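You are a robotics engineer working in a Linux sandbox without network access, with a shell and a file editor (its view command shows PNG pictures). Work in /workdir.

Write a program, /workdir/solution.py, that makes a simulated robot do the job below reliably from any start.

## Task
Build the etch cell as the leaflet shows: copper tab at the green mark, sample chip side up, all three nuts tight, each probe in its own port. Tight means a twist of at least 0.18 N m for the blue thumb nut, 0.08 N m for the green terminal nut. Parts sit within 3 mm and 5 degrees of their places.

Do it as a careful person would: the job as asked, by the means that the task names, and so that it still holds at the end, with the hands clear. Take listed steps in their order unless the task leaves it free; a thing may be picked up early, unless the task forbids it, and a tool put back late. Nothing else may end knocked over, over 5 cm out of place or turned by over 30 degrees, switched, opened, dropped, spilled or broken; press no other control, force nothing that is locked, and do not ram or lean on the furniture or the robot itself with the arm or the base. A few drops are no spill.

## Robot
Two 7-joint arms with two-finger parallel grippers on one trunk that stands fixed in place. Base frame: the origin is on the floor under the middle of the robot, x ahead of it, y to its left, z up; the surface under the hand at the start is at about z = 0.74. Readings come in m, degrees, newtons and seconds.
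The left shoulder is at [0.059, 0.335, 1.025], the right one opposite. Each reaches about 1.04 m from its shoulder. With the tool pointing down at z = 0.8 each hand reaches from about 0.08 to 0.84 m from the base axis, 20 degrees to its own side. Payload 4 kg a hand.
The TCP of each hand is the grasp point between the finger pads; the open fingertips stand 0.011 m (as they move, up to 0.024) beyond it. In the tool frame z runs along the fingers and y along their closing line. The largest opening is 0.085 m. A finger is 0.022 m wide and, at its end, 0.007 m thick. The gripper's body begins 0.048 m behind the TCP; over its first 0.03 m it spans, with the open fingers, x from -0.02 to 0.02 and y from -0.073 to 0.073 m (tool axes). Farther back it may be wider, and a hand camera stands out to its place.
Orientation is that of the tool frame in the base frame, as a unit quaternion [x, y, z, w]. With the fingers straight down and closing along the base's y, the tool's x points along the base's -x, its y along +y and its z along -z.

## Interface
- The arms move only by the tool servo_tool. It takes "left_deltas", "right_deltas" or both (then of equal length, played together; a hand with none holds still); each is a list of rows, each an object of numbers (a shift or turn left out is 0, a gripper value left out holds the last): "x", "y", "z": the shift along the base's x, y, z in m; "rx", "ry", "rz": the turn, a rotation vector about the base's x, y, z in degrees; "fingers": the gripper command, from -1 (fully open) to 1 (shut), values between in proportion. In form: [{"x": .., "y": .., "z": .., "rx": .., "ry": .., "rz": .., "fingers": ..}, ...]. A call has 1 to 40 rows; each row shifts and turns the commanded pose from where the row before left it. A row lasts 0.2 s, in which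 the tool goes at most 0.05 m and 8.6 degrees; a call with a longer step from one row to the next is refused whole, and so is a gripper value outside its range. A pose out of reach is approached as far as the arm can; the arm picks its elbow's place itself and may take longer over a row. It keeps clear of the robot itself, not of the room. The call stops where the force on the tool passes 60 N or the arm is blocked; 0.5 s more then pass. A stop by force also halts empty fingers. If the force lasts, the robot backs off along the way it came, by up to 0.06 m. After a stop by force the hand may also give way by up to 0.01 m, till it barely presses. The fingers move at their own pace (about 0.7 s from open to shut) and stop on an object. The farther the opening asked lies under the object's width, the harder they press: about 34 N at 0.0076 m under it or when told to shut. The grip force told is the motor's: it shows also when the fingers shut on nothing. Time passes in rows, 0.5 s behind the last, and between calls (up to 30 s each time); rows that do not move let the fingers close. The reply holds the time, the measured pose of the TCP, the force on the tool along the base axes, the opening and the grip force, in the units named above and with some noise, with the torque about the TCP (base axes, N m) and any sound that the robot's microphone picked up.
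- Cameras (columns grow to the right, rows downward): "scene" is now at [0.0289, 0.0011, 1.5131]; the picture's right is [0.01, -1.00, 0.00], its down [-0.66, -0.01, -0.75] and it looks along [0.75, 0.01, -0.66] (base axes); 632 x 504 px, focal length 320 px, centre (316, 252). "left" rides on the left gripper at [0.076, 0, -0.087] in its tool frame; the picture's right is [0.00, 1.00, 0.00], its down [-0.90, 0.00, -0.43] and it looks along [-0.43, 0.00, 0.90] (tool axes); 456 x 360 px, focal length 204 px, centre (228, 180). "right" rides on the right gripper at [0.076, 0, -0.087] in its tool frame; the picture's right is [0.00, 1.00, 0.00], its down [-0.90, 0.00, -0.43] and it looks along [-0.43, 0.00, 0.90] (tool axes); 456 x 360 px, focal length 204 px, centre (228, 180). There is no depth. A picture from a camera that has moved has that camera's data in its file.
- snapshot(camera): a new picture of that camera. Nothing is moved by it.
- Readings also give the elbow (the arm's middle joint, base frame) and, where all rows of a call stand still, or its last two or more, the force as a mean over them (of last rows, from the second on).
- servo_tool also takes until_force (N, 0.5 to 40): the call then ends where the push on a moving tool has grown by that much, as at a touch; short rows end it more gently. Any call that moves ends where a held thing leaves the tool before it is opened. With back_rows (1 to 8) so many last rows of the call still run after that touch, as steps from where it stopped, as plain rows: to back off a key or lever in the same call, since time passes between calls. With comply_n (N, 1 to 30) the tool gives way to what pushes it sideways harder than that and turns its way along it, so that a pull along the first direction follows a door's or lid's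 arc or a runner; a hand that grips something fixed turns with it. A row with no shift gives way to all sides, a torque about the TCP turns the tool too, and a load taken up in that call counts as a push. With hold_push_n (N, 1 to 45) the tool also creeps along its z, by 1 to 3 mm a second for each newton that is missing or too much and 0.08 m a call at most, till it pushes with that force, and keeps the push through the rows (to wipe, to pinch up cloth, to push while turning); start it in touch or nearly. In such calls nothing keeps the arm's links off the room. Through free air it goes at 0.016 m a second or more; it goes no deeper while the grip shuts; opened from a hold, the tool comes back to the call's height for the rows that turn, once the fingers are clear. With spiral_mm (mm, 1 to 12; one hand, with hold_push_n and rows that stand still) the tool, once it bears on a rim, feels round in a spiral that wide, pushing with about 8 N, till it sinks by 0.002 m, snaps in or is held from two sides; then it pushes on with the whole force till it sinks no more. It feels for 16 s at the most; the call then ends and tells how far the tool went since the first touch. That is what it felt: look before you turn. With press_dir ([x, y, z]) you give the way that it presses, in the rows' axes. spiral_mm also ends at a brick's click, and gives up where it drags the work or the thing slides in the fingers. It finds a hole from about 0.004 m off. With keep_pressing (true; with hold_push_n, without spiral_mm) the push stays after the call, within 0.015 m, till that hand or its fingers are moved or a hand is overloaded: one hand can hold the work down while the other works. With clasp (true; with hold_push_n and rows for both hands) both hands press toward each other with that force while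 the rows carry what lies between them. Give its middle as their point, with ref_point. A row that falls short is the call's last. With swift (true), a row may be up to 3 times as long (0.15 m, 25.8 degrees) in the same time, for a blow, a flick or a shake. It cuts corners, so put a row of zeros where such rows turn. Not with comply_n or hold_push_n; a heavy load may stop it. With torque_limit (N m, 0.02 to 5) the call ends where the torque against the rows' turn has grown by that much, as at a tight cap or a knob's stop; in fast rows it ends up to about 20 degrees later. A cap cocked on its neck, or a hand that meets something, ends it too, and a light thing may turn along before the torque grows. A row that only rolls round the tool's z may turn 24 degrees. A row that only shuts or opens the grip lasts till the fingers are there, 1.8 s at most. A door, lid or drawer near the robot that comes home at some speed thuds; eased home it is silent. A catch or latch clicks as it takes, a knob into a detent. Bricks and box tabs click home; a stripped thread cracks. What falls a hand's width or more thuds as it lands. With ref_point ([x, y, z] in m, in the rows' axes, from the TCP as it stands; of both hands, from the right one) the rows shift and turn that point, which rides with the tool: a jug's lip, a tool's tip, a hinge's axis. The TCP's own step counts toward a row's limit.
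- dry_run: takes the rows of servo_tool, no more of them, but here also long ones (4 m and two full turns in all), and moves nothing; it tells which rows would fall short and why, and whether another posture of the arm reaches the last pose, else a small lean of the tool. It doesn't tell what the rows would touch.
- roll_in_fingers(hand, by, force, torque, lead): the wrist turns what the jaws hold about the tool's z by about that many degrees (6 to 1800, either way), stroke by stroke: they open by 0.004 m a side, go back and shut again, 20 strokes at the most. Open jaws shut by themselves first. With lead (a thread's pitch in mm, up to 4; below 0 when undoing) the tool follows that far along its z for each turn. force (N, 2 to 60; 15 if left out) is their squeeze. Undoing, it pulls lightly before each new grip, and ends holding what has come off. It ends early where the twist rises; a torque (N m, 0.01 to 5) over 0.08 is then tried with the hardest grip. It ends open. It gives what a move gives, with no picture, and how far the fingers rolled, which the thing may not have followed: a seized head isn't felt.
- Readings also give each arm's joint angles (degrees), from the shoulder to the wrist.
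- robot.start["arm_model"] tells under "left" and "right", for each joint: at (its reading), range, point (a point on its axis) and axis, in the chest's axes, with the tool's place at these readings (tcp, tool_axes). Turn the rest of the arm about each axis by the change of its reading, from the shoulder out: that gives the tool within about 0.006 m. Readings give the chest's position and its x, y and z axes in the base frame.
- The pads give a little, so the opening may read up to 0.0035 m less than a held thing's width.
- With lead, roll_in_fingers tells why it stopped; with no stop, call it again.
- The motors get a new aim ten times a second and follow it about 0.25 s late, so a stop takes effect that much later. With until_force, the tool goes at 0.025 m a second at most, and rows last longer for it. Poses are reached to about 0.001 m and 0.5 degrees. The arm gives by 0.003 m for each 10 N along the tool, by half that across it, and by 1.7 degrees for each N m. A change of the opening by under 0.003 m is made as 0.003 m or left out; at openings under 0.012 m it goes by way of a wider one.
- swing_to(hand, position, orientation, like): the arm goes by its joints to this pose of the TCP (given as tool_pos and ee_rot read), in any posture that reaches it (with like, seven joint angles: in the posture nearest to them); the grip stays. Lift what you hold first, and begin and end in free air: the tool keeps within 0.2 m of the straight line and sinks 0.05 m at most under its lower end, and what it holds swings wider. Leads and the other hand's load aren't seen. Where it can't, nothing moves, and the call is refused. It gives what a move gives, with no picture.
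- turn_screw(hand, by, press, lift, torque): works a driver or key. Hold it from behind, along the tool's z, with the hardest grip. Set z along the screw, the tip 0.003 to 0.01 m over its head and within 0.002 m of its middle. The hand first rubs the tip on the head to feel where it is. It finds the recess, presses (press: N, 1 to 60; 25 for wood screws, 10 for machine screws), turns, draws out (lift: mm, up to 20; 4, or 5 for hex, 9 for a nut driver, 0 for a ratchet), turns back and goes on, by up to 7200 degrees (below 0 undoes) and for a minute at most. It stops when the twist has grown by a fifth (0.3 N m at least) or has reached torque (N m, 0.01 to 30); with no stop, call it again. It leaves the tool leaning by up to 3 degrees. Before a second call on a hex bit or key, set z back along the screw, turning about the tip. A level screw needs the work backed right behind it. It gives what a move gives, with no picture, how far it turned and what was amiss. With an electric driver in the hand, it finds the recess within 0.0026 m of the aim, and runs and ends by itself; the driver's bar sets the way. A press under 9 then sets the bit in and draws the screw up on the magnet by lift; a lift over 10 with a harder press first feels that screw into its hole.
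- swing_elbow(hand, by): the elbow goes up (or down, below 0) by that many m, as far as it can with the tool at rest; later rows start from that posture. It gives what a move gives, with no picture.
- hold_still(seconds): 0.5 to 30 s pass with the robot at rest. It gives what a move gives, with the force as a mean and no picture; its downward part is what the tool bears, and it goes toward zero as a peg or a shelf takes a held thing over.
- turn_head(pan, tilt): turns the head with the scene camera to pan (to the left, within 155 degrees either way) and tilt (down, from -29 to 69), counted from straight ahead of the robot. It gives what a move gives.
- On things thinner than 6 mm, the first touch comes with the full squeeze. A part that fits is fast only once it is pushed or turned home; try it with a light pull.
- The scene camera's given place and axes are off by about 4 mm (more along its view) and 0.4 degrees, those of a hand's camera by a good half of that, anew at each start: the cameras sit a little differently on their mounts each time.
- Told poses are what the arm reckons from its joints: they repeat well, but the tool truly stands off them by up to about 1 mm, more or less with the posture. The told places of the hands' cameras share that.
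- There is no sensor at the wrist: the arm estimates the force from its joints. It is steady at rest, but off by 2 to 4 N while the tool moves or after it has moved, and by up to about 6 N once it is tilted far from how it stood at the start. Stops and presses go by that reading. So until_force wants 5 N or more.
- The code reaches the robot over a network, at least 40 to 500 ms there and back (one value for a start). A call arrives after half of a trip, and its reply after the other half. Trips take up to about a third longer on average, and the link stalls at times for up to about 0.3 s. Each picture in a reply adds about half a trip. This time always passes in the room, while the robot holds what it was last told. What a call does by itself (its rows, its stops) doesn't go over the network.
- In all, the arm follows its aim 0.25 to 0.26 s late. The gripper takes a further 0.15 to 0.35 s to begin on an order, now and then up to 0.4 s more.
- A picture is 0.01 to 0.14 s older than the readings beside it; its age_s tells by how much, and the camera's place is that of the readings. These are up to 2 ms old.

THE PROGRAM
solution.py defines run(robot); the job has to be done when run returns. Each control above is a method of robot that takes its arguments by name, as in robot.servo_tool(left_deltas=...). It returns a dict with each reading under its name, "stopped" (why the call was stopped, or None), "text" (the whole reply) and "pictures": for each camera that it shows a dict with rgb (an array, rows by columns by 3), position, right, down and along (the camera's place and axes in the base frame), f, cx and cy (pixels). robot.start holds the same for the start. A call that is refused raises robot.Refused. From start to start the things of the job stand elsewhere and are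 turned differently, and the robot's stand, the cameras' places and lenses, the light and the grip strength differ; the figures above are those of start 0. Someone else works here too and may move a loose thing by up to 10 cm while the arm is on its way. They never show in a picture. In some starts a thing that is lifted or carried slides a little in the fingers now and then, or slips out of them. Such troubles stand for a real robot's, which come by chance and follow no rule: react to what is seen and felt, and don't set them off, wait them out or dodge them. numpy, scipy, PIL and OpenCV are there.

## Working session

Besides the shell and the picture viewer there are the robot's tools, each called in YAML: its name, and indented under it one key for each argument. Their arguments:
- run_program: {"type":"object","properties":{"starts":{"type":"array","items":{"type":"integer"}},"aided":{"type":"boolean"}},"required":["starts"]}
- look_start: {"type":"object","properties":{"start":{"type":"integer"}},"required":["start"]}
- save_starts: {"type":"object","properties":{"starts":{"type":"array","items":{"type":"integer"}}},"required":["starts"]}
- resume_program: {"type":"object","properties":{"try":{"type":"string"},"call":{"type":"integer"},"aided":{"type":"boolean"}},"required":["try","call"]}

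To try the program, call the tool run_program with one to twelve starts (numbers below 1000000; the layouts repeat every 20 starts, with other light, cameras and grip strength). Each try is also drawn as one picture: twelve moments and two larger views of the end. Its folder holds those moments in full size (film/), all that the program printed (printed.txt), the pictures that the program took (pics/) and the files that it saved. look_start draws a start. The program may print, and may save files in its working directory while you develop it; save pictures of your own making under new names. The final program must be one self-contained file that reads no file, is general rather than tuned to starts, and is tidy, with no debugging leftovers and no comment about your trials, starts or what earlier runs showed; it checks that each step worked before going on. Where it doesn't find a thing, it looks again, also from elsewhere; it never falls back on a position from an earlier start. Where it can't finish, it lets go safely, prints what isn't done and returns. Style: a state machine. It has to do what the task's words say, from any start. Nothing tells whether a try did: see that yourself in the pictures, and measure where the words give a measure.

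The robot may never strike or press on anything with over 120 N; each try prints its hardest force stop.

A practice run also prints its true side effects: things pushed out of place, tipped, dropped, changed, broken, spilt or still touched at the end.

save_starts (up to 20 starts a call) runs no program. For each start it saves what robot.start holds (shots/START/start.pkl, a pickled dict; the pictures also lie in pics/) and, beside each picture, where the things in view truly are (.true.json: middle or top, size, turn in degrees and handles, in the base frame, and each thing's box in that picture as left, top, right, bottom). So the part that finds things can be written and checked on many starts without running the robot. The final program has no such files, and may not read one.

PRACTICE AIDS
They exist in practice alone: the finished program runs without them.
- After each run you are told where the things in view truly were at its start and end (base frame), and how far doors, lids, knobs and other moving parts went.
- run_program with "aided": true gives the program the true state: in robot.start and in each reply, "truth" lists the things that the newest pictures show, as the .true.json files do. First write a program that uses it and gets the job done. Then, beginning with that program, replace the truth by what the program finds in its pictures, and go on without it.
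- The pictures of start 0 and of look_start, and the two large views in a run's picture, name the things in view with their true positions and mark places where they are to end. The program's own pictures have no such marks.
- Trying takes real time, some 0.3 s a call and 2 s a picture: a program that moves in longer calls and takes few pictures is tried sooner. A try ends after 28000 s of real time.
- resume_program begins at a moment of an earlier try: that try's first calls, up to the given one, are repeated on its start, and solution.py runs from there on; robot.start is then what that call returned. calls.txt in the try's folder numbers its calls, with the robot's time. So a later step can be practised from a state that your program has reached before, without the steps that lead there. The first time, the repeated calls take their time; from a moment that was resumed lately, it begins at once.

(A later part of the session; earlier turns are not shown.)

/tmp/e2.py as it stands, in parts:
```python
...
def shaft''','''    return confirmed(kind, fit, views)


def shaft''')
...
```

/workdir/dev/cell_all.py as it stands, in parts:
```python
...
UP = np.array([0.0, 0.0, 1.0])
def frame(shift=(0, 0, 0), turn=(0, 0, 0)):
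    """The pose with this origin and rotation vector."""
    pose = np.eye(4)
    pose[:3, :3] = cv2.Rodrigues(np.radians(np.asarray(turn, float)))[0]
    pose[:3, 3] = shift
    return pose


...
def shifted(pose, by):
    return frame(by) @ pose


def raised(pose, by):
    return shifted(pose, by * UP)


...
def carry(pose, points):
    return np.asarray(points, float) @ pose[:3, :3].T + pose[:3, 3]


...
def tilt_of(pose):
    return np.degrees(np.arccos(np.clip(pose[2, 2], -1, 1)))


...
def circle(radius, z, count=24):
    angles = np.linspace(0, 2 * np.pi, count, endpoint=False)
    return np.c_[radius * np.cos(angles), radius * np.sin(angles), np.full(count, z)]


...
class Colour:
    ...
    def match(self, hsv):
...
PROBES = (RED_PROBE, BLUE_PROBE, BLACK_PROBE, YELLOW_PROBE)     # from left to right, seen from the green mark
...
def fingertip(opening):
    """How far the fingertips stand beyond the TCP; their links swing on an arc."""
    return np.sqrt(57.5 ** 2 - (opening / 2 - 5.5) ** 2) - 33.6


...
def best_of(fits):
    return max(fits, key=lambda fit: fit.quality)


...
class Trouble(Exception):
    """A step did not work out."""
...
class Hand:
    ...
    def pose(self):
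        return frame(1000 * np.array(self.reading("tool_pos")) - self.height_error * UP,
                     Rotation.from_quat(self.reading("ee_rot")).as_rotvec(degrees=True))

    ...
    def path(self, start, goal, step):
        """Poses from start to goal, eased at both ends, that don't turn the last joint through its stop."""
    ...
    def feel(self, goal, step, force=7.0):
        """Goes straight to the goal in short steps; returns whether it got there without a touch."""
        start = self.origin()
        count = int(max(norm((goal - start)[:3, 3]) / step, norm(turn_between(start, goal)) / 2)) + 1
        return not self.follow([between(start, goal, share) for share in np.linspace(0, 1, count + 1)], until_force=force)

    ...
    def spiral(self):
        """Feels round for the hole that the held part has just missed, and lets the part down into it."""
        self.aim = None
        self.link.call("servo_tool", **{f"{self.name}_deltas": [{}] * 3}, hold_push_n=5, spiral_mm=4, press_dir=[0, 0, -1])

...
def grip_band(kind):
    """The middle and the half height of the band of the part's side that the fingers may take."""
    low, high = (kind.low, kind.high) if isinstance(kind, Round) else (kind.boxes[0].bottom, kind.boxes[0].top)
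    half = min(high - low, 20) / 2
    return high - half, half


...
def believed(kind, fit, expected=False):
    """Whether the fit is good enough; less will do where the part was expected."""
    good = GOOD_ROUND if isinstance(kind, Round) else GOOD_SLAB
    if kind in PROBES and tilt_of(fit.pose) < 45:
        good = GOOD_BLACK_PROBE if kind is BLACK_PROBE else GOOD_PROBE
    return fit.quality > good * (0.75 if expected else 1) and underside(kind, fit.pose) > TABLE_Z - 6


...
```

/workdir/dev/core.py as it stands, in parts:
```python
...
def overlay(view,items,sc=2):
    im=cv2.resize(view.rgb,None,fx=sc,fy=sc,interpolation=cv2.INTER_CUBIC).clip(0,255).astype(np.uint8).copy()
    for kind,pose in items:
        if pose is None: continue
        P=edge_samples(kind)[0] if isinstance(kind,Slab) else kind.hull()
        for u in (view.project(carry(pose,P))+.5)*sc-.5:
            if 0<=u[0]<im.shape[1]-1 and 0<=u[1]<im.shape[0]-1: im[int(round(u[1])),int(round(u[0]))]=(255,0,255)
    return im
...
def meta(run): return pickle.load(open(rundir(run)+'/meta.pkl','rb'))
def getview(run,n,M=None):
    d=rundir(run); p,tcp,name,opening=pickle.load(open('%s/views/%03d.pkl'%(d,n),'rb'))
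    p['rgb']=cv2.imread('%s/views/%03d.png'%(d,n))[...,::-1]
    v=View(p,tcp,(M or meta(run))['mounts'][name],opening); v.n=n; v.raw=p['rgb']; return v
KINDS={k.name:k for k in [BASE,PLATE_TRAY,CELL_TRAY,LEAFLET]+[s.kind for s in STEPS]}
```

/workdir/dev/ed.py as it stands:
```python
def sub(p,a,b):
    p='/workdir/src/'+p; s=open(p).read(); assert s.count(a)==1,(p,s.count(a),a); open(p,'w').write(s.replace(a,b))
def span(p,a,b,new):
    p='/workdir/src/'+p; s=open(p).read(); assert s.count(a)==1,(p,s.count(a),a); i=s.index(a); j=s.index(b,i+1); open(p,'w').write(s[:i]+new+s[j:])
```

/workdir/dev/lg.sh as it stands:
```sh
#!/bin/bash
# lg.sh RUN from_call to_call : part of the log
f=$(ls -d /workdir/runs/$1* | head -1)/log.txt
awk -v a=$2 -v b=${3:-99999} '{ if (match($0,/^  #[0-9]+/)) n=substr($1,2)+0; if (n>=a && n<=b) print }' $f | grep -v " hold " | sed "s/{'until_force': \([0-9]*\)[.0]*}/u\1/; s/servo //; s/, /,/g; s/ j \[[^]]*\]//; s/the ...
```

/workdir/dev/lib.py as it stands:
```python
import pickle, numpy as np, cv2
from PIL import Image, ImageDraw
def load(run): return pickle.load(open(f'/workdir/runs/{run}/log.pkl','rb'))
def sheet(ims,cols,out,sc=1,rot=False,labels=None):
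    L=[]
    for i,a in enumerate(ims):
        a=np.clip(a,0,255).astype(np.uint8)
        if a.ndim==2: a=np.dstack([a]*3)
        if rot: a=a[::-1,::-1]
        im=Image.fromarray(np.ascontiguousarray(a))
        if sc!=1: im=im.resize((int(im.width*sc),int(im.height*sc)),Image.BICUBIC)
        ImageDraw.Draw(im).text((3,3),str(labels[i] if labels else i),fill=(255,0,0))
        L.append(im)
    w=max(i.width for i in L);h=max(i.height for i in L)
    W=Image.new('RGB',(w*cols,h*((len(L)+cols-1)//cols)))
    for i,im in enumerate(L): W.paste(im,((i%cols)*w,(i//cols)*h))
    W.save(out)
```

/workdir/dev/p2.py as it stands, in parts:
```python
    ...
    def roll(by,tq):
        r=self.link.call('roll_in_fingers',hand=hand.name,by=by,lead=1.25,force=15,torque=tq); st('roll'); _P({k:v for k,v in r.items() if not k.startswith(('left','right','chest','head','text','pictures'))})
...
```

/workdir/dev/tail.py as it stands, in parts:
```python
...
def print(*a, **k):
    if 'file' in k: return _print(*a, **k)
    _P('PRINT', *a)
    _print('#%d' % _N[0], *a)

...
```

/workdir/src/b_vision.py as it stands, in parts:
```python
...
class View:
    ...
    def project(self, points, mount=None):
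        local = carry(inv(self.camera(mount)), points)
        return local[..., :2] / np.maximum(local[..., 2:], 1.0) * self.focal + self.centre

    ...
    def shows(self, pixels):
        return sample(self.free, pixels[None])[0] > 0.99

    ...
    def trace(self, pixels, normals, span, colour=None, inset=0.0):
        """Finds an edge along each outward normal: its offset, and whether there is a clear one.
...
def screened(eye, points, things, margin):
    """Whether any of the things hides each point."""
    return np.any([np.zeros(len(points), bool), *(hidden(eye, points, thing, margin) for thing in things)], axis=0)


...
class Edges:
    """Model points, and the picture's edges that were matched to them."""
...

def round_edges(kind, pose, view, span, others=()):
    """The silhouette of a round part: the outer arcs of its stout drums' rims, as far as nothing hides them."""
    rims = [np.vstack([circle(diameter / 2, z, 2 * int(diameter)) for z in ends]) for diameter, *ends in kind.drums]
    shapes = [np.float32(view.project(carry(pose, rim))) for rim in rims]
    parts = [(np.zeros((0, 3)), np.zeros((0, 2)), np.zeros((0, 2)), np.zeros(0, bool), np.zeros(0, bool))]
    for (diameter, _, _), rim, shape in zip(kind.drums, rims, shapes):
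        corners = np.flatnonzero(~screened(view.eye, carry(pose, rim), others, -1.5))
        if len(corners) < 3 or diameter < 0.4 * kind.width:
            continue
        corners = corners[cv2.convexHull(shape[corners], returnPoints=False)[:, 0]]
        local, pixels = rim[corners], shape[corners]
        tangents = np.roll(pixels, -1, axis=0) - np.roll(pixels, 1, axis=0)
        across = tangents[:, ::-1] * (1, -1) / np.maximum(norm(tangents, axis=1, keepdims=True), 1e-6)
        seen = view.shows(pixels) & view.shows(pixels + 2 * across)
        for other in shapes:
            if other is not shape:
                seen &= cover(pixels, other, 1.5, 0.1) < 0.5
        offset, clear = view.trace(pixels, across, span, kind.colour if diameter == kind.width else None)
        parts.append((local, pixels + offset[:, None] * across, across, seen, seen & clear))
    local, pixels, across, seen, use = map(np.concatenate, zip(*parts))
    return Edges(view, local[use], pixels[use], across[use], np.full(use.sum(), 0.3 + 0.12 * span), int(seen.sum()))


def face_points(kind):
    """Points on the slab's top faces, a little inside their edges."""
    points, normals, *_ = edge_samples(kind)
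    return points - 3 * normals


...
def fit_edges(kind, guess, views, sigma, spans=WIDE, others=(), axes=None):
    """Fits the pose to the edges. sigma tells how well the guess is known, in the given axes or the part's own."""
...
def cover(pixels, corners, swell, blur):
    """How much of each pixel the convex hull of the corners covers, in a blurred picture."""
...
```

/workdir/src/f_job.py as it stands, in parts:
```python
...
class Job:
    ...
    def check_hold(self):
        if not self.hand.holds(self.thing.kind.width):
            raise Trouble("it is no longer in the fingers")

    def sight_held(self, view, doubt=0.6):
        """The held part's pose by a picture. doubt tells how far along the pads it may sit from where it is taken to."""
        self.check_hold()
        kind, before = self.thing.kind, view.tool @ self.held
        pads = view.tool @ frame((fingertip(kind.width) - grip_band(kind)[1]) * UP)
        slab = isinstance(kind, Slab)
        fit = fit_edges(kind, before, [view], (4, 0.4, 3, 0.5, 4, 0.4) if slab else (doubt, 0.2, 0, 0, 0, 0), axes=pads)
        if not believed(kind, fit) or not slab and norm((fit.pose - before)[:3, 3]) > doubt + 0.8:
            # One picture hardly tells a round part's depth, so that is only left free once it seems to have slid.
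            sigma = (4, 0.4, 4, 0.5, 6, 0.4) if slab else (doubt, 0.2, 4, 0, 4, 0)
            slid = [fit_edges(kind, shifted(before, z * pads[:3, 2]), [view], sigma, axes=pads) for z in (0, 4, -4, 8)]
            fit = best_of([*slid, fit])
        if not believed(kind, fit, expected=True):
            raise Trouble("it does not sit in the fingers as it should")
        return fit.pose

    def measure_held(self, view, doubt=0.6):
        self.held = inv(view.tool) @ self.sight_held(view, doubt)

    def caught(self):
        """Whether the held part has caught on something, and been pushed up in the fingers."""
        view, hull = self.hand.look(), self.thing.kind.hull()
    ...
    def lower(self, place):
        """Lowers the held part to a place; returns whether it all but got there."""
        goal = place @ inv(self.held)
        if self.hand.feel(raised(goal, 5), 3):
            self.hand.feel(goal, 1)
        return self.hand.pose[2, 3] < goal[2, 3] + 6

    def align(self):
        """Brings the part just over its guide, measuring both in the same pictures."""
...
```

```bash
cd /workdir/dev; cat ed.py; cp -r ../src ../src_bak_021; python3 - <<'EOF'
from ed import *
span('b_vision.py','def round_edges(','def face_points(','''def silhouette(drum, pose, view):
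    """Points on the outline that a drum has in the view, where they show, and the outward normals there."""
    diameter, bottom, top = drum
    rims = np.vstack([circle(diameter / 2, z, 16 + 2 * int(diameter)) for z in (bottom, top)])
    corners = rims[cv2.convexHull(np.float32(view.project(carry(pose, rims))), returnPoints=False)[:, 0]]
    local = np.vstack([np.linspace(start, end, int(norm(end - start) / 4) + 2)[:-1]
                       for start, end in zip(corners, np.roll(corners, -1, axis=0))])
    pixels = view.project(carry(pose, local))
    tangents = np.roll(pixels, -1, axis=0) - np.roll(pixels, 1, axis=0)
    return local, pixels, tangents[:, ::-1] * (1, -1) / np.maximum(norm(tangents, axis=1, keepdims=True), 1e-6)


def round_edges(kind, pose, view, span, others=()):
    """The silhouette of a round part, as far as nothing hides it. Thin pins are left out."""
    outlines, parts = [silhouette(drum, pose, view) for drum in kind.drums], []
    for (diameter, _, _), (local, pixels, across) in zip(kind.drums, outlines):
        seen = view.shows(pixels) & view.shows(pixels + 2 * across) & ~screened(view.eye, carry(pose, local), others, -1.5)
        for _, other, _ in outlines:
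            if other is not pixels:
                seen &= cover(pixels, other, 1.5, 0.1) < 0.5
        offset, clear = view.trace(pixels, across, span, kind.colour if diameter == kind.width else None)
        if diameter > 4:
            parts.append((local, pixels + offset[:, None] * across, across, seen, seen & clear))
    local, pixels, across, seen, use = map(np.concatenate, zip(*parts))
    return Edges(view, local[use], pixels[use], across[use], np.full(use.sum(), 0.3 + 0.12 * span), int(seen.sum()))


''')
EOF
sed -n '/^def silhouette/,/^def face_points/p' ../src/b_vision.py | tail -5
```

```text
def sub(p,a,b):
    p='/workdir/src/'+p; s=open(p).read(); assert s.count(a)==1,(p,s.count(a),a); open(p,'w').write(s.replace(a,b))
def span(p,a,b,new):
    p='/workdir/src/'+p; s=open(p).read(); assert s.count(a)==1,(p,s.count(a),a); i=s.index(a); j=s.index(b,i+1); open(p,'w').write(s[:i]+new+s[j:])
    local, pixels, across, seen, use = map(np.concatenate, zip(*parts))
    return Edges(view, local[use], pixels[use], across[use], np.full(use.sum(), 0.3 + 0.12 * span), int(seen.sum()))


def face_points(kind):
```

```bash
cd /workdir/dev; cp ../src_bak_021/b_vision.py ../src/b_vision.py; python3 - <<'EOF'
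from ed import *
span('b_vision.py','def round_edges(','def face_points(','''def filled_in(corners, spacing):
    """The corners of a polygon, and points on its longer sides."""
    return np.vstack([np.linspace(start, end, int(norm(end - start) / spacing) + 2)[:-1]
                      for start, end in zip(corners, np.roll(corners, -1, axis=0))])


def round_edges(kind, pose, view, span, others=()):
    """The silhouette of a round part, as far as nothing hides it: its rims' outer arcs and the sides of a shaft."""
    rims = [np.vstack([circle(diameter / 2, z, int(20 + 1.5 * diameter)) for z in ends]) for diameter, *ends in kind.drums]
    shapes = [np.float32(view.project(carry(pose, rim))) for rim in rims]
    parts = [(np.zeros((0, 3)), np.zeros((0, 2)), np.zeros((0, 2)), np.zeros(0, bool), np.zeros(0, bool))]
    for (diameter, bottom, top), rim, shape in zip(kind.drums, rims, shapes):
        corners = np.flatnonzero(~screened(view.eye, carry(pose, rim), others, -1.5))
        if len(corners) < 3 or diameter < 4:
            continue
        local = rim[corners[cv2.convexHull(shape[corners], returnPoints=False)[:, 0]]]
        if top - bottom > 4 * diameter:
            local = filled_in(local, 4)
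        pixels = np.float32(view.project(carry(pose, local)))
        tangents = np.roll(pixels, -1, axis=0) - np.roll(pixels, 1, axis=0)
        across = tangents[:, ::-1] * (1, -1) / np.maximum(norm(tangents, axis=1, keepdims=True), 1e-6)
        seen = view.shows(pixels) & view.shows(pixels + 2 * across)
        for other in shapes:
            if other is not shape:
                seen &= cover(pixels, other, 1.5, 0.1) < 0.5
        offset, clear = view.trace(pixels, across, span, kind.colour if diameter == kind.width else None)
        parts.append((local, pixels + offset[:, None] * across, across, seen, seen & clear))
    local, pixels, across, seen, use = map(np.concatenate, zip(*parts))
    return Edges(view, local[use], pixels[use], across[use], np.full(use.sum(), 0.3 + 0.12 * span), int(seen.sum()))


''')
EOF
cat > t21.py <<'EOF'
# in-hand fits of round parts, replayed: t21.py BATCH kindword [draw]
from core import *
import re
B,W=sys.argv[1:3]; ims=[];lab=[]
for d in sorted(glob.glob('/workdir/runs/%s_*'%B)):
    run=os.path.basename(d); M=meta(run); state=''; want={}
    for l in open(d+'/log.txt'):
        m=re.match(r'== (\w+) (.*) call',l)
        if m: state,kind=m.groups(); continue
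        m=re.match(r'    edge (.*) \[(\d+)\] q',l)
        if m and m[1]==kind and W in kind and state in('PICK','ALIGN','INSERT','SET_DOWN'): want[int(m[2])]=(kind,state)
    out=[]
    for n,(kind,state) in want.items():
        f=[f for f in M['fits'] if f[2]==[n] and f[1]==kind and f[0]=='edge'][0]; k=KINDS[kind]; v=getview(run,n,M); G=f[3]
        slant=np.degrees(np.arctan2(-v.tool[2,0],-v.tool[2,2]))
        pads=v.tool@frame((fingertip(k.width)-grip_band(k)[1])*UP,(0,slant,0))
        fit=fit_edges(k,G,[v],(1.5 if state=='PICK' else .6,.2,0,0,0,0),axes=pads)
        e=round_edges(k,fit.pose,v,2); D=(inv(pads)@fit.pose@inv(G)@pads)[:3,3]
        out.append('%s%d %s q%.2f(%.2f) n%d %.1f %.1f'%(state[0],n,kind[:3],fit.quality,f[5],len(e.points),D[0],D[1]))
        if fit.quality<.7 or abs(D[0])>1.3:
            sc=4; v.rgb=np.float32(v.raw); im=overlay(v,[(k,fit.pose)],sc)
            for u in (e.pixels+.5)*sc-.5: cv2.circle(im,tuple(np.int32(np.round(u))),1,(255,255,0),-1)
            x,y=np.int32(v.project(carry(fit.pose,(0,0,k.height/2)))*sc); ims.append(im[y-170:y+170,x-100:x+100]); lab.append('%s:%d q%.2f'%(run[-2:],n,fit.quality))
    print(run[-2:],' ; '.join(out))
if ims: sheet(ims[:24],8,'/workdir/pics/a.png',1,True,lab[:24])
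print(len(ims))
EOF
python3 t21.py 021 probe
```

```text
40 P764 yel q0.92(0.00) n38 -0.1 0.0 ; P788 yel q1.00(0.00) n37 -0.2 -0.1 ; P812 yel q0.97(0.00) n37 -0.2 0.1 ; P864 yel q0.97(0.00) n38 -0.0 -0.1 ; P888 yel q1.00(0.00) n37 -0.2 -0.2 ; P912 yel q1.00(0.00) n37 -0.2 -0.1 ; A915 yel q0.93(0.55) n38 0.3 0.0 ; I921 yel q0.44(0.45) n24 0.6 0.0 ; A926 yel q0.44(0.00) n23 0.4 0.0
41 P793 yel q1.00(0.89) n38 0.0 -0.0 ; A796 yel q0.80(0.78) n38 0.0 -0.1 ; I802 yel q0.87(0.67) n38 -0.1 -0.0 ; P832 bla q0.97(0.78) n39 -0.2 -0.2 ; A835 bla q1.00(0.75) n39 -0.4 0.0 ; I847 bla q0.92(0.75) n39 -0.2 -0.0 ; P877 blu q0.97(0.67) n40 0.2 -0.0 ; A880 blu q0.97(0.67) n39 -0.3 0.1 ; I895 blu q0.90(0.67) n40 -0.2 0.0 ; P925 red q0.85(0.90) n36 0.2 -0.1 ; A928 red q1.00(1.00) n39 -0.2 -0.1 ; I943 red q0.79(1.00) n38 -0.0 0.0
43 P769 yel q1.00(1.00) n38 -0.4 0.0 ; A772 yel q1.00(1.00) n37 -0.1 0.1 ; I784 yel q0.97(1.00) n38 0.3 0.0 ; P814 bla q1.00(0.00) n37 -0.4 -0.1 ; P838 bla q1.00(0.75) n39 -0.0 -0.1 ; A841 bla q1.00(0.62) n38 -0.3 0.0 ; I856 bla q0.79(0.88) n37 0.0 0.0 ; P886 blu q1.00(0.88) n38 0.2 -0.0 ; A889 blu q1.00(0.88) n38 -0.2 0.0 ; I898 blu q0.92(1.00) n38 -0.1 0.1 ; P928 red q0.90(1.00) n39 0.0 -0.1 ; A931 red q1.00(1.00) n39 -0.2 0.0 ; I946 red q0.87(1.00) n39 -0.5 -0.1
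44 P764 yel q0.95(0.88) n39 0.3 -0.0 ; A767 yel q0.87(0.75) n38 -0.3 0.0 ; I776 yel q0.85(0.75) n39 0.0 0.0 ; P806 bla q0.97(0.00) n36 -0.5 -0.0 ; P830 bla q0.86(0.00) n36 -0.4 -0.0 ; P854 bla q0.92(0.00) n36 -0.0 -0.1 ; P906 bla q0.97(0.00) n36 -0.3 -0.0 ; P930 bla q0.86(0.00) n36 -0.4 -0.0 ; P954 bla q0.94(0.00) n36 -0.1 -0.0
45 P821 yel q0.95(0.88) n38 0.4 -0.0 ; A824 yel q0.74(0.62) n32 -0.1 -0.0 ; I830 yel q0.97(0.78) n39 -0.1 0.1 ; P860 bla q0.89(0.00) n37 -0.3 -0.0 ; P884 bla q0.89(0.00) n37 -0.9 -0.1 ; P908 bla q0.86(0.00) n36 -0.1 -0.0 ; P960 bla q0.86(0.00) n36 0.0 -0.1 ; P983 bla q0.89(0.00) n37 -0.9 -0.1 ; P1007 bla q0.89(0.00) n37 -0.1 -0.1
46 
48 P809 yel q0.84(0.00) n36 -0.1 -0.0 ; P833 yel q0.89(0.00) n36 -0.3 -0.0 ; P857 yel q0.86(0.00) n36 0.1 -0.0 ; P909 yel q0.89(0.00) n36 -0.2 -0.0 ; P933 yel q0.89(0.00) n36 -0.2 -0.0 ; P957 yel q0.89(0.00) n36 -0.2 -0.0
49 P813 yel q0.89(0.00) n36 0.3 -0.1 ; P837 yel q0.86(0.00) n36 -0.3 -0.0 ; P861 yel q0.89(0.00) n37 0.2 -0.0 ; A864 yel q0.69(1.00) n34 -0.1 -0.2 ; P906 bla q0.88(0.78) n41 0.3 -0.1 ; A909 bla q0.72(0.78) n36 -0.2 0.1 ; I915 bla q0.72(0.78) n40 -0.2 0.0 ; P945 blu q0.85(0.00) n39 0.1 -0.0 ; A948 blu q0.80(1.00) n35 0.0 0.1 ; P984 red q0.69(0.00) n37 -0.3 0.0 ; P1008 red q0.50(0.00) n36 0.2 -0.1 ; A1011 red q0.80(1.00) n35 -0.1 -0.1 ; A1026 red q0.84(1.00) n35 0.6 -0.0
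50 P800 yel q1.00(1.00) n41 0.2 0.1 ; A803 yel q0.90(1.00) n37 -0.1 0.1 ; I818 yel q0.93(0.89) n41 -0.1 0.0 ; P848 bla q0.98(0.75) n41 -0.0 -0.0 ; A851 bla q0.93(0.62) n38 -0.3 0.1 ; I857 bla q0.82(0.88) n40 -0.1 0.1 ; P887 blu q0.98(0.78) n41 0.3 0.1 ; A890 blu q1.00(1.00) n41 -0.2 0.1 ; I905 blu q0.88(0.89) n41 -0.0 0.0 ; P935 red q0.93(0.90) n41 0.5 -0.1 ; A938 red q1.00(1.00) n40 -0.2 -0.0 ; I944 red q0.78(1.00) n40 -0.1 0.0
52 
57 
58 P793 yel q1.00(0.78) n39 0.4 -0.0 ; A796 yel q0.82(0.78) n39 0.0 0.0 ; I802 yel q0.90(0.89) n39 -0.0 0.0 ; P832 bla q1.00(1.00) n35 1.0 -0.1 ; A835 bla q0.86(1.00) n30 -0.1 0.0 ; I847 bla q0.89(1.00) n35 0.0 -0.0 ; P877 blu q1.00(1.00) n35 0.6 -0.1 ; A880 blu q1.00(1.00) n35 0.0 -0.0 ; I895 blu q0.91(1.00) n35 -0.0 0.0 ; P925 red q1.00(1.00) n29 0.6 0.0 ; A928 red q1.00(0.91) n29 -0.3 -0.0 ; I943 red q0.83(1.00) n29 0.3 0.0
5
```

View /workdir/pics/a.png

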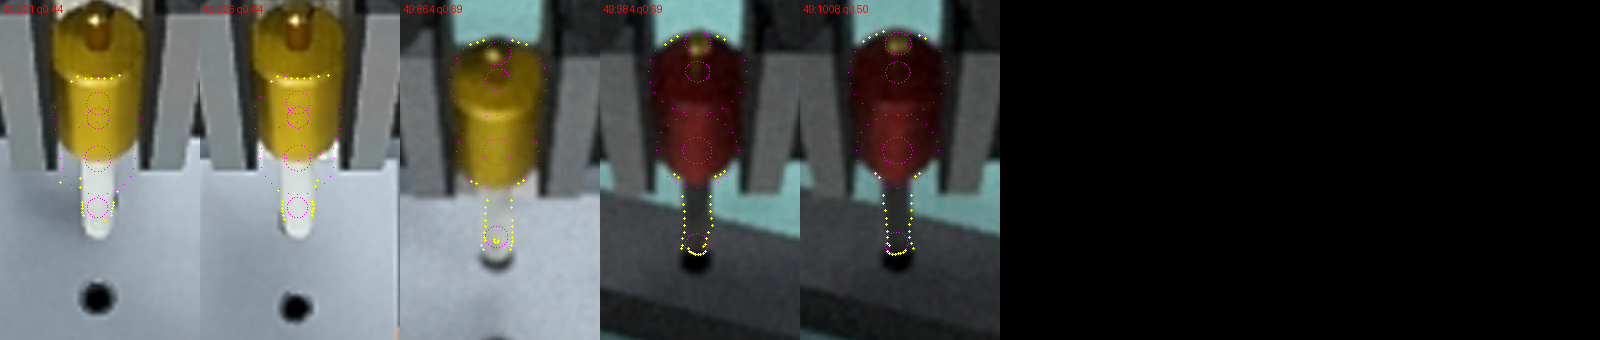

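```bash
cd /workdir/dev; ./lg.sh 021_start40 905 935 170 | grep -v "edge\|round\|patch"
```

```text
  #907 t2167 r n7 u7 pos [761.1,-273.8,825.9] F [-2.7,0.8,0.8] open 24.3 gf 0 
  #908 t2168 r n4 u7 pos [761.5,-274.2,822.5] F [-2.8,0.6,0.5] open 24.9 gf 0 
  #909 t2170 r n1  pos [761.4,-274.8,822.1] F [-1.6,-1.4,0.3] open 13.7 gf 38 
  #910 t2172 r n7  pos [761.6,-274.6,877.0] F [-2.1,-1.0,-0.8] open 13.7 gf 38 
== ALIGN yellow probe call 912 real 4399
  #913 t2179 r n19  pos [639.0,-67.8,943.9] F [-1.8,-0.7,0.0] open 13.7 gf 38 
  #916 t2183 r n4 u7 pos [638.5,-70.9,940.2] F [-2.9,-0.8,0.6] open 13.7 gf 38 
== INSERT yellow probe call 918 real 4412
  #919 t2188 r n11 u7 pos [638.4,-70.8,929.6] F [-2.9,-0.5,1.0] open 13.7 gf 38 
  #922 t2192 r n12 u9 pos [638.6,-71.6,916.7] F [-2.2,-1.4,1.5] open 13.7 gf 38 STOP stopped in row 8 (right hand): force
  #923 t2196 r n10 u25 pos [638.7,-71.0,945.0] F [-2.9,0.3,-0.2] open 13.7 gf 37 
== ALIGN yellow probe call 923 real 4431
  #924 t2197 r n4  pos [638.7,-71.0,948.6] F [-2.0,0.3,-0.3] open 13.7 gf 38 
PRINT yellow probe: it does not sit in the fingers as it should
== FINISH yellow probe call 926 real 4435
  #927 t2204 r n20  pos [756.6,-276.4,895.5] F [-2.8,-0.2,1.5] open 13.7 gf 37 
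  #928 t2208 r n17 u7 pos [756.6,-276.3,864.7] F [-2.8,-2.0,2.0] open 13.7 gf 38 STOP stopped in row 14 (right hand): force
  #929 t2209 r n1  pos [756.6,-276.3,864.6] F [-2.6,-2.0,1.6] open 23.6 gf 0 
  #930 t2212 r n4 u7 pos [756.5,-276.4,875.8] F [-2.7,-0.7,-0.9] open 23.6 gf 0 
  #931 t2213 r n2  pos [756.2,-276.2,894.5] F [-1.1,-0.7,0.6] open 23.6 gf 0 
  #932 t2217 swing r n0  pos [419.3,-520.3,980.0] F [-1.3,-0.4,-0.4] open 23.6 gf 0 
PRINT Not done: yellow probe,black probe,blue probe,red probe.
```

```bash
cd /workdir/dev; python3 - <<'EOF'
from ed import *
span('f_job.py','    def sight_held(','    def measure_held(','''    def sight_held(self, view, doubt=0.6):
        """The held part's pose by a picture. doubt tells how far along the pads it may sit from where it is taken to."""
        self.check_hold()
        kind, before = self.thing.kind, view.tool @ self.held
        plumb = np.degrees(np.arctan2(-view.tool[2, 0], -view.tool[2, 2]))      # a part slides downward between the pads
        pads = view.tool @ frame((fingertip(kind.width) - grip_band(kind)[1]) * UP, (0, plumb, 0))
        slab = isinstance(kind, Slab)
        fit = fit_edges(kind, before, [view], (4, 0.4, 3, 0.5, 4, 0.4) if slab else (doubt, 0.2, 0, 0, 0, 0), axes=pads)
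        moved = not slab and norm((fit.pose - before)[:3, 3]) > doubt + 0.8
        if moved or not believed(kind, fit):
            # One picture hardly tells a round part's depth, so that is only left free once it seems to have slid.
            sigma = (4, 0.4, 4, 0.5, 6, 0.4) if slab else (doubt, 0.2, 4, 0, 4, 0)
            slid = best_of(fit_edges(kind, shifted(before, z * pads[:3, 2]), [view], sigma, axes=pads) for z in (0, 4, -4, 8))
            fit = slid if slid.quality >= fit.quality + (0 if moved else 0.1) else fit
        if believed(kind, fit, expected=True):
            return fit.pose
        if kind in PROBES:      # it shows little of itself, and its port can be felt for
            return before
        raise Trouble("it does not sit in the fingers as it should")

''')
sub('f_job.py','''        if self.hand.feel(raised(goal, 5), 3):
            self.hand.feel(goal, 1)
        return''','''        if self.hand.feel(raised(goal, 5), 3):
            self.hand.feel(goal, 1)
        elif self.thing.kind in PROBES and tilt_of(place) < 8:
            self.hand.spiral()
        return''')
EOF
./lg.sh 021_start46 165 262 170 | grep -v "^  #.*dry" | head -120
```

```text
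    edge base [166] q0.95 [669.2 -91.4 739.8 y-90.0 t0.0] d(-0.21 -0.01 -0.23 | 0.0 0.0 -0.0)
    edge base [166] q0.95 [669.2 -91.4 739.8 y-90.0 t0.0] d(-0.21 -0.01 -0.23 | 0.0 0.0 -0.0)
== INSERT beige sample plate call 166 real 468
  #167 t310 l n11 u7 pos [668.8,-87.5,834.3] F [1.2,-0.2,-0.5] open 48.1 gf 24 
    edge beige sample plate [169] q1.00 [669.1 -91.6 810.5 y90.0 t0.2] d(-0.07 -0.02 0.22 | -0.0 -0.2 -0.0)
  #170 t315 l n14 u9 pos [669.3,-88.0,792.2] F [1.2,-0.7,0.2] open 48.1 gf 24 
  #171 t316 l n3 u7 pos [669.0,-87.1,790.4] F [1.7,-0.5,1.4] open 48.1 gf 24 
  #172 t317 l n1  pos [669.0,-87.8,790.5] F [1.1,-1.0,1.3] open 58.8 gf 0 
  #173 t318 l n4 u7 pos [669.1,-87.5,802.8] F [1.7,0.3,-0.2] open 58.8 gf 0 
== CHECK beige sample plate call 173 real 481
  #174 t320 l n4  pos [668.4,-87.6,869.9] F [0.9,0.4,-0.3] open 58.8 gf 0 
  #175 t321 l n1  pos [668.3,-87.5,869.4] F [0.8,0.4,0.0] open 85.3 gf 0 
  #176 t326 l n15  pos [670.1,-90.4,871.6] F [0.4,0.0,0.3] open 85.3 gf 0 
  #179 t331 l n17  pos [659.8,-96.0,869.6] F [0.5,-0.6,0.3] open 85.3 gf 0 
    edge base [181] q1.00 [669.3 -91.9 740.3 y-90.0 t0.0] d(0.47 0.05 0.31 | 0.0 0.0 0.0)
    edge base [181] q1.00 [669.3 -91.9 740.3 y-90.0 t0.0] d(0.47 0.05 0.31 | 0.0 0.0 0.0)
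    edge beige sample plate [178,181] q0.81 [669.4 -92.1 766.4 y-90.5 t0.0] d(0.19 0.10 0.13 | -0.0 0.0 -0.5)
== NEXT_STEP beige sample plate call 181 real 493
== LOCATE purple chip sample call 181 real 493
  #182 t337 swing l n0  pos [419.8,519.7,979.7] F [1.2,-0.2,0.4] open 85.3 gf 0 
  #183 t338 r n1  pos [419.9,-520.0,980.0] F [0.8,0.7,0.7] open 85.3 gf 0 
  #184 t343 r n23  pos [529.7,114.5,868.5] F [-0.5,-0.1,-0.1] open 85.3 gf 0 
  #187 t348 r n16  pos [517.6,112.5,869.2] F [0.5,-1.8,1.3] open 85.3 gf 0 
    any purple chip sample [189,186] q0.95 [524.5 105.0 749.2 y0.0 t0.0] d(-0.40 -1.01 1.22 | 0.0 0.0 0.0)
== CHOOSE purple chip sample call 189 real 508
== PICK purple chip sample call 190 real 510
    plan right seat grip (-0.00 0.00 -26.93 | 0.0 0.0 0.0) take [524.5 105.0 774.9 y-90.0 t0.0] leave [669.4 -92.1 800.2 y-90.0 t0.0]
  #191 t352 r n1  pos [517.8,112.4,869.1] F [0.5,-1.8,1.5] open 39.7 gf 0 
  #192 t355 r n15  pos [524.0,104.7,805.1] F [1.1,0.4,1.5] open 39.7 gf 0 
    round purple chip sample [194] q0.90 [524.2 104.7 748.0 y-90.0 t0.0] d(0.31 -0.25 0.00 | 0.0 0.0 0.0)
  #195 t358 r n7 u7 pos [524.3,104.5,777.9] F [0.2,-0.4,1.1] open 39.7 gf 0 
  #196 t360 r n4 u7 pos [524.1,104.6,774.1] F [0.5,-0.3,1.5] open 39.7 gf 0 
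  #197 t361 r n1  pos [524.1,104.7,774.2] F [0.5,-0.3,1.6] open 30.0 gf 24 
  #198 t363 r n7  pos [524.3,105.2,830.0] F [-0.4,-0.4,-0.6] open 30.0 gf 24 
    edge purple chip sample [200] q1.00 [524.4 105.3 803.3 y-90.1 t0.1] d(-0.41 -0.02 0.00 | -0.0 -0.0 0.0)
== ALIGN purple chip sample call 200 real 523
  #201 t368 r n19  pos [669.6,-93.1,868.4] F [0.3,0.2,1.5] open 30.0 gf 24 
    edge purple chip sample [203] q1.00 [669.6 -92.2 842.6 y-90.1 t0.4] d(-0.06 -0.01 -0.00 | -0.0 -0.0 0.0)
    edge base [203] q0.97 [668.0 -92.1 739.7 y-89.9 t0.0] d(0.19 -1.28 -0.33 | 0.0 0.0 0.1)
    edge base [203] q0.97 [668.0 -92.1 739.7 y-89.9 t0.0] d(0.18 -1.28 -0.33 | 0.0 0.0 0.1)
    edge beige sample plate [203] q0.84 [668.3 -91.8 765.7 y-90.3 t0.0] d(-0.44 0.21 0.00 | 0.0 0.0 0.1)
  #204 t373 r n16 u7 pos [667.7,-92.6,807.7] F [0.0,-0.6,1.0] open 30.0 gf 24 
    edge base [206] q0.89 [668.0 -93.1 739.9 y-89.9 t0.0] d(1.03 0.01 -0.11 | 0.0 0.0 0.0)
    edge base [206] q0.87 [668.0 -96.6 739.9 y-89.9 t0.0] d(4.56 0.02 -0.10 | 0.0 0.0 0.1)
    edge beige sample plate [206] q0.87 [668.2 -93.4 765.9 y-90.3 t0.0] d(0.59 -0.08 0.00 | 0.0 0.0 -0.0)
  #207 t375 r n1 u7 pos [667.7,-94.3,806.5] F [0.6,-0.4,1.0] open 30.0 gf 24 
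    edge base [209] q0.87 [668.1 -96.5 739.7 y-89.9 t0.0] d(3.41 0.09 -0.26 | 0.0 0.0 -0.0)
    edge base [209] q0.87 [668.1 -97.1 739.7 y-89.9 t0.0] d(3.96 0.09 -0.25 | 0.0 0.0 -0.0)
    edge beige sample plate [209] q0.85 [668.3 -94.2 765.7 y-90.3 t0.0] d(-2.65 -0.05 0.00 | 0.0 0.0 -0.0)
  #210 t377 r n1 u7 pos [668.1,-95.3,804.8] F [1.3,-1.3,1.7] open 30.0 gf 23 
    edge base [212] q0.88 [668.1 -96.8 740.1 y-89.9 t0.0] d(0.27 0.03 0.08 | 0.0 0.0 0.0)
    edge base [212] q0.88 [668.1 -96.8 740.1 y-89.9 t0.0] d(0.28 0.03 0.08 | 0.0 0.0 -0.0)
    edge beige sample plate [212] q0.86 [668.3 -93.5 766.1 y-90.3 t0.0] d(-0.94 -0.01 0.00 | 0.0 0.0 0.0)
  #213 t379 r n1 u7 pos [668.1,-94.1,804.8] F [1.5,-0.9,1.1] open 30.0 gf 24 
    edge base [215] q0.87 [668.1 -96.8 739.8 y-89.9 t0.0] d(0.03 -0.02 -0.16 | 0.0 0.0 0.0)
    edge base [215] q0.87 [668.1 -96.8 739.8 y-89.9 t0.0] d(0.03 -0.02 -0.15 | 0.0 0.0 0.0)
    edge beige sample plate [215] q0.87 [668.3 -93.5 765.8 y-90.3 t0.0] d(-0.09 0.03 0.00 | 0.0 0.0 0.0)
== INSERT purple chip sample call 215 real 545
  #216 t382 r n5 u7 pos [668.2,-93.3,799.6] F [-0.6,0.9,3.3] open 30.0 gf 24 
    edge purple chip sample [218] q1.00 [668.3 -92.8 773.4 y-90.0 t0.3] d(0.06 -0.01 0.00 | -0.0 -0.0 0.0)
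  #219 t384 r n1 u7 pos [668.2,-93.4,799.6] F [-0.8,2.2,4.0] open 30.0 gf 23 
  #220 t385 r n1  pos [668.2,-93.9,798.4] F [-0.3,-0.8,1.6] open 39.7 gf 0 
  #221 t386 r n3 u7 pos [669.1,-94.2,810.8] F [-0.3,-1.3,0.7] open 39.7 gf 0 
== CHECK purple chip sample call 221 real 560
  #222 t387 r n3  pos [669.4,-94.9,869.7] F [1.4,-1.0,-0.4] open 39.7 gf 0 
  #223 t389 r n1  pos [669.3,-94.8,869.3] F [1.3,-0.8,0.0] open 85.3 gf 0 
  #224 t392 r n12  pos [675.8,-87.2,869.7] F [-0.2,-0.9,0.1] open 85.3 gf 0 
  #227 t397 r n17  pos [663.9,-84.8,870.0] F [0.4,-0.5,0.9] open 85.3 gf 0 
    edge base [229] q1.00 [668.2 -92.2 740.2 y-89.9 t0.0] d(-4.55 0.06 0.25 | 0.0 0.0 -0.0)
    edge base [229] q1.00 [668.2 -92.2 740.2 y-89.9 t0.0] d(-4.56 0.06 0.25 | 0.0 0.0 -0.0)
    edge chip in its window [226,229] q1.00 [667.8 -92.3 766.7 y-90.3 t0.8] d(3.40 -0.54 0.49 | -0.2 0.7 -0.0)
PRINT purple chip sample: it is not seen in its seat
== RECOVER purple chip sample call 229 real 571
== NEXT_STEP purple chip sample call 229 real 571
== LOCATE purple chip sample call 229 real 571
  #230 t399 r n1  pos [663.9,-84.8,870.2] F [0.4,-0.4,1.1] open 85.3 gf 0 
  #231 t403 r n20  pos [677.8,-89.4,877.2] F [0.6,-0.1,1.3] open 85.3 gf 0 
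  #234 t408 r n17  pos [667.2,-82.8,877.4] F [0.0,-0.7,0.2] open 84.8 gf 0 
    edge base [236] q0.99 [668.1 -92.1 740.2 y-89.9 t0.0] d(-0.17 -0.11 0.20 | 0.0 0.0 0.0)
    edge base [236] q0.99 [668.1 -92.1 740.2 y-89.9 t0.0] d(-0.17 -0.11 0.24 | 0.0 0.0 0.0)
    edge chip in its window [233,236] q0.96 [668.2 -92.3 766.7 y-90.3 t0.5] d(3.57 -0.05 0.44 | 0.5 0.1 -0.0)
    any purple chip sample [233,236] q0.85 [667.5 -92.9 767.6 y0.0 t0.0] d(-0.73 -0.13 -5.81 | 0.0 0.0 0.0)
== CHOOSE purple chip sample call 236 real 582
PRINT purple chip sample: no way was found to take it
== RECOVER purple chip sample call 236 real 589
== NEXT_STEP purple chip sample call 236 real 589
== LOCATE purple chip sample call 236 real 589
  #237 t418 r n1  pos [667.3,-82.7,877.6] F [-0.1,-0.7,0.3] open 85.3 gf 0 
  #238 t420 r n9  pos [672.4,-84.7,870.7] F [0.6,-0.5,0.7] open 84.8 gf 0 
  #241 t425 r n16  pos [660.2,-86.5,871.4] F [0.2,0.0,0.0] open 85.3 gf 0 
    edge base [243] q1.00 [668.0 -92.5 740.2 y-89.9 t0.0] d(0.39 -0.01 0.19 | 0.0 0.0 -0.0)
    edge base [243] q1.00 [668.0 -92.5 740.2 y-89.9 t0.0] d(0.39 -0.01 0.18 | 0.0 0.0 -0.0)
    edge chip in its window [240,243] q0.90 [667.4 -92.2 767.1 y-90.3 t1.7] d(3.03 -0.82 0.92 | -1.6 0.6 0.0)
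    any purple chip sample [240,243] q0.86 [667.5 -93.1 767.8 y0.0 t0.0] d(0.03 -0.16 0.17 | 0.0 0.0 0.0)
== CHOOSE purple chip sample call 243 real 603
PRINT purple chip sample: no way was found to take it
== RECOVER purple chip sample call 243 real 611
== SURVEY purple chip sample call 243 real 611
  #244 t438 swing r n0  pos [420.0,-520.2,980.4] F [-1.1,-0.1,-0.2] open 85.3 gf 0 
  #245 t439 l n1  pos [419.9,519.8,979.7] F [1.0,1.2,-0.3] open 85.3 gf 0 
  #246 t443 l n18  pos [540.1,39.6,949.4] F [0.1,1.4,0.7] open 85.3 gf 0 
  #249 t447 l n8  pos [640.0,190.5,949.5] F [0.5,0.5,0.0] open 85.3 gf 0 
  #252 t450 l n7  pos [539.8,330.1,949.4] F [0.6,1.2,0.5] open 85.3 gf 0 
  #255 t453 l n7  pos [640.5,450.6,949.6] F [0.0,1.3,-0.1] open 85.3 gf 0 
    edge base [248,251,254,257] q0.74 [803.6 197.9 745.1 y89.8 t0.0] d(1.96 -1.52 5.07 | 0.0 0.0 1.8)
    edge base [248,251,254,257] q0.46 [663.8 -92.5 737.4 y87.0 t0.0] d(-3.90 -6.23 -2.65 | 0.0 0.0 3.0)
    edge base [248,251,254,257] q0.33 [708.7 -9.4 738.4 y-0.9 t0.0] d(2.71 -9.36 -1.61 | 0.0 0.0 -0.9)
    edge base [248,251,254,257] q0.33 [697.2 127.7 742.1 y90.1 t0.0] d(-0.31 0.83 2.13 | 0.0 0.0 -1.9)
  #258 t461 swing l n0  pos [420.2,519.8,980.5] F [1.1,0.4,0.1] open 85.3 gf 0 
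  #259 t462 r n1  pos [420.3,-520.0,980.2] F [-1.6,-0.5,0.2] open 85.3 gf 0 
  #260 t466 r n18  pos [539.8,-40.1,948.5] F [-1.1,-0.5,0.4] open 84.8 gf 0 
```

```bash
cd /workdir/dev; cat show.py; python3 show.py 021_start46 2 2 203 206 209 212
```

```text
# show.py RUN cols scale n[,crop]... : views with the last fits drawn (rotated 180); crop 'c' = centre half
from core import *
run=sys.argv[1]; run=int(run) if run.isdigit() else run; M=meta(run); ims=[]; sc=float(sys.argv[3])
for a in sys.argv[4:]:
    n=int(a.rstrip('cn')); v=getview(run,n,M); last={}
    for name,k,ns,G,P,q in M['fits']:
        if n in ns and (q>.3 or k not in last): last[k]=P
    v.rgb=np.float32(v.raw)
    if 'c' in a:
        im=overlay(v,[] if 'n' in a else [(KINDS[k],P) for k,P in last.items()],2*sc); h,w=im.shape[:2]; im=im[h//6:h//6+h//2,w//4:w*3//4]
    else: im=overlay(v,[] if 'n' in a else [(KINDS[k],P) for k,P in last.items()],sc)
    ims.append(im)
sheet(ims,int(sys.argv[2]),'/workdir/pics/a.png',1,True,sys.argv[4:])
```

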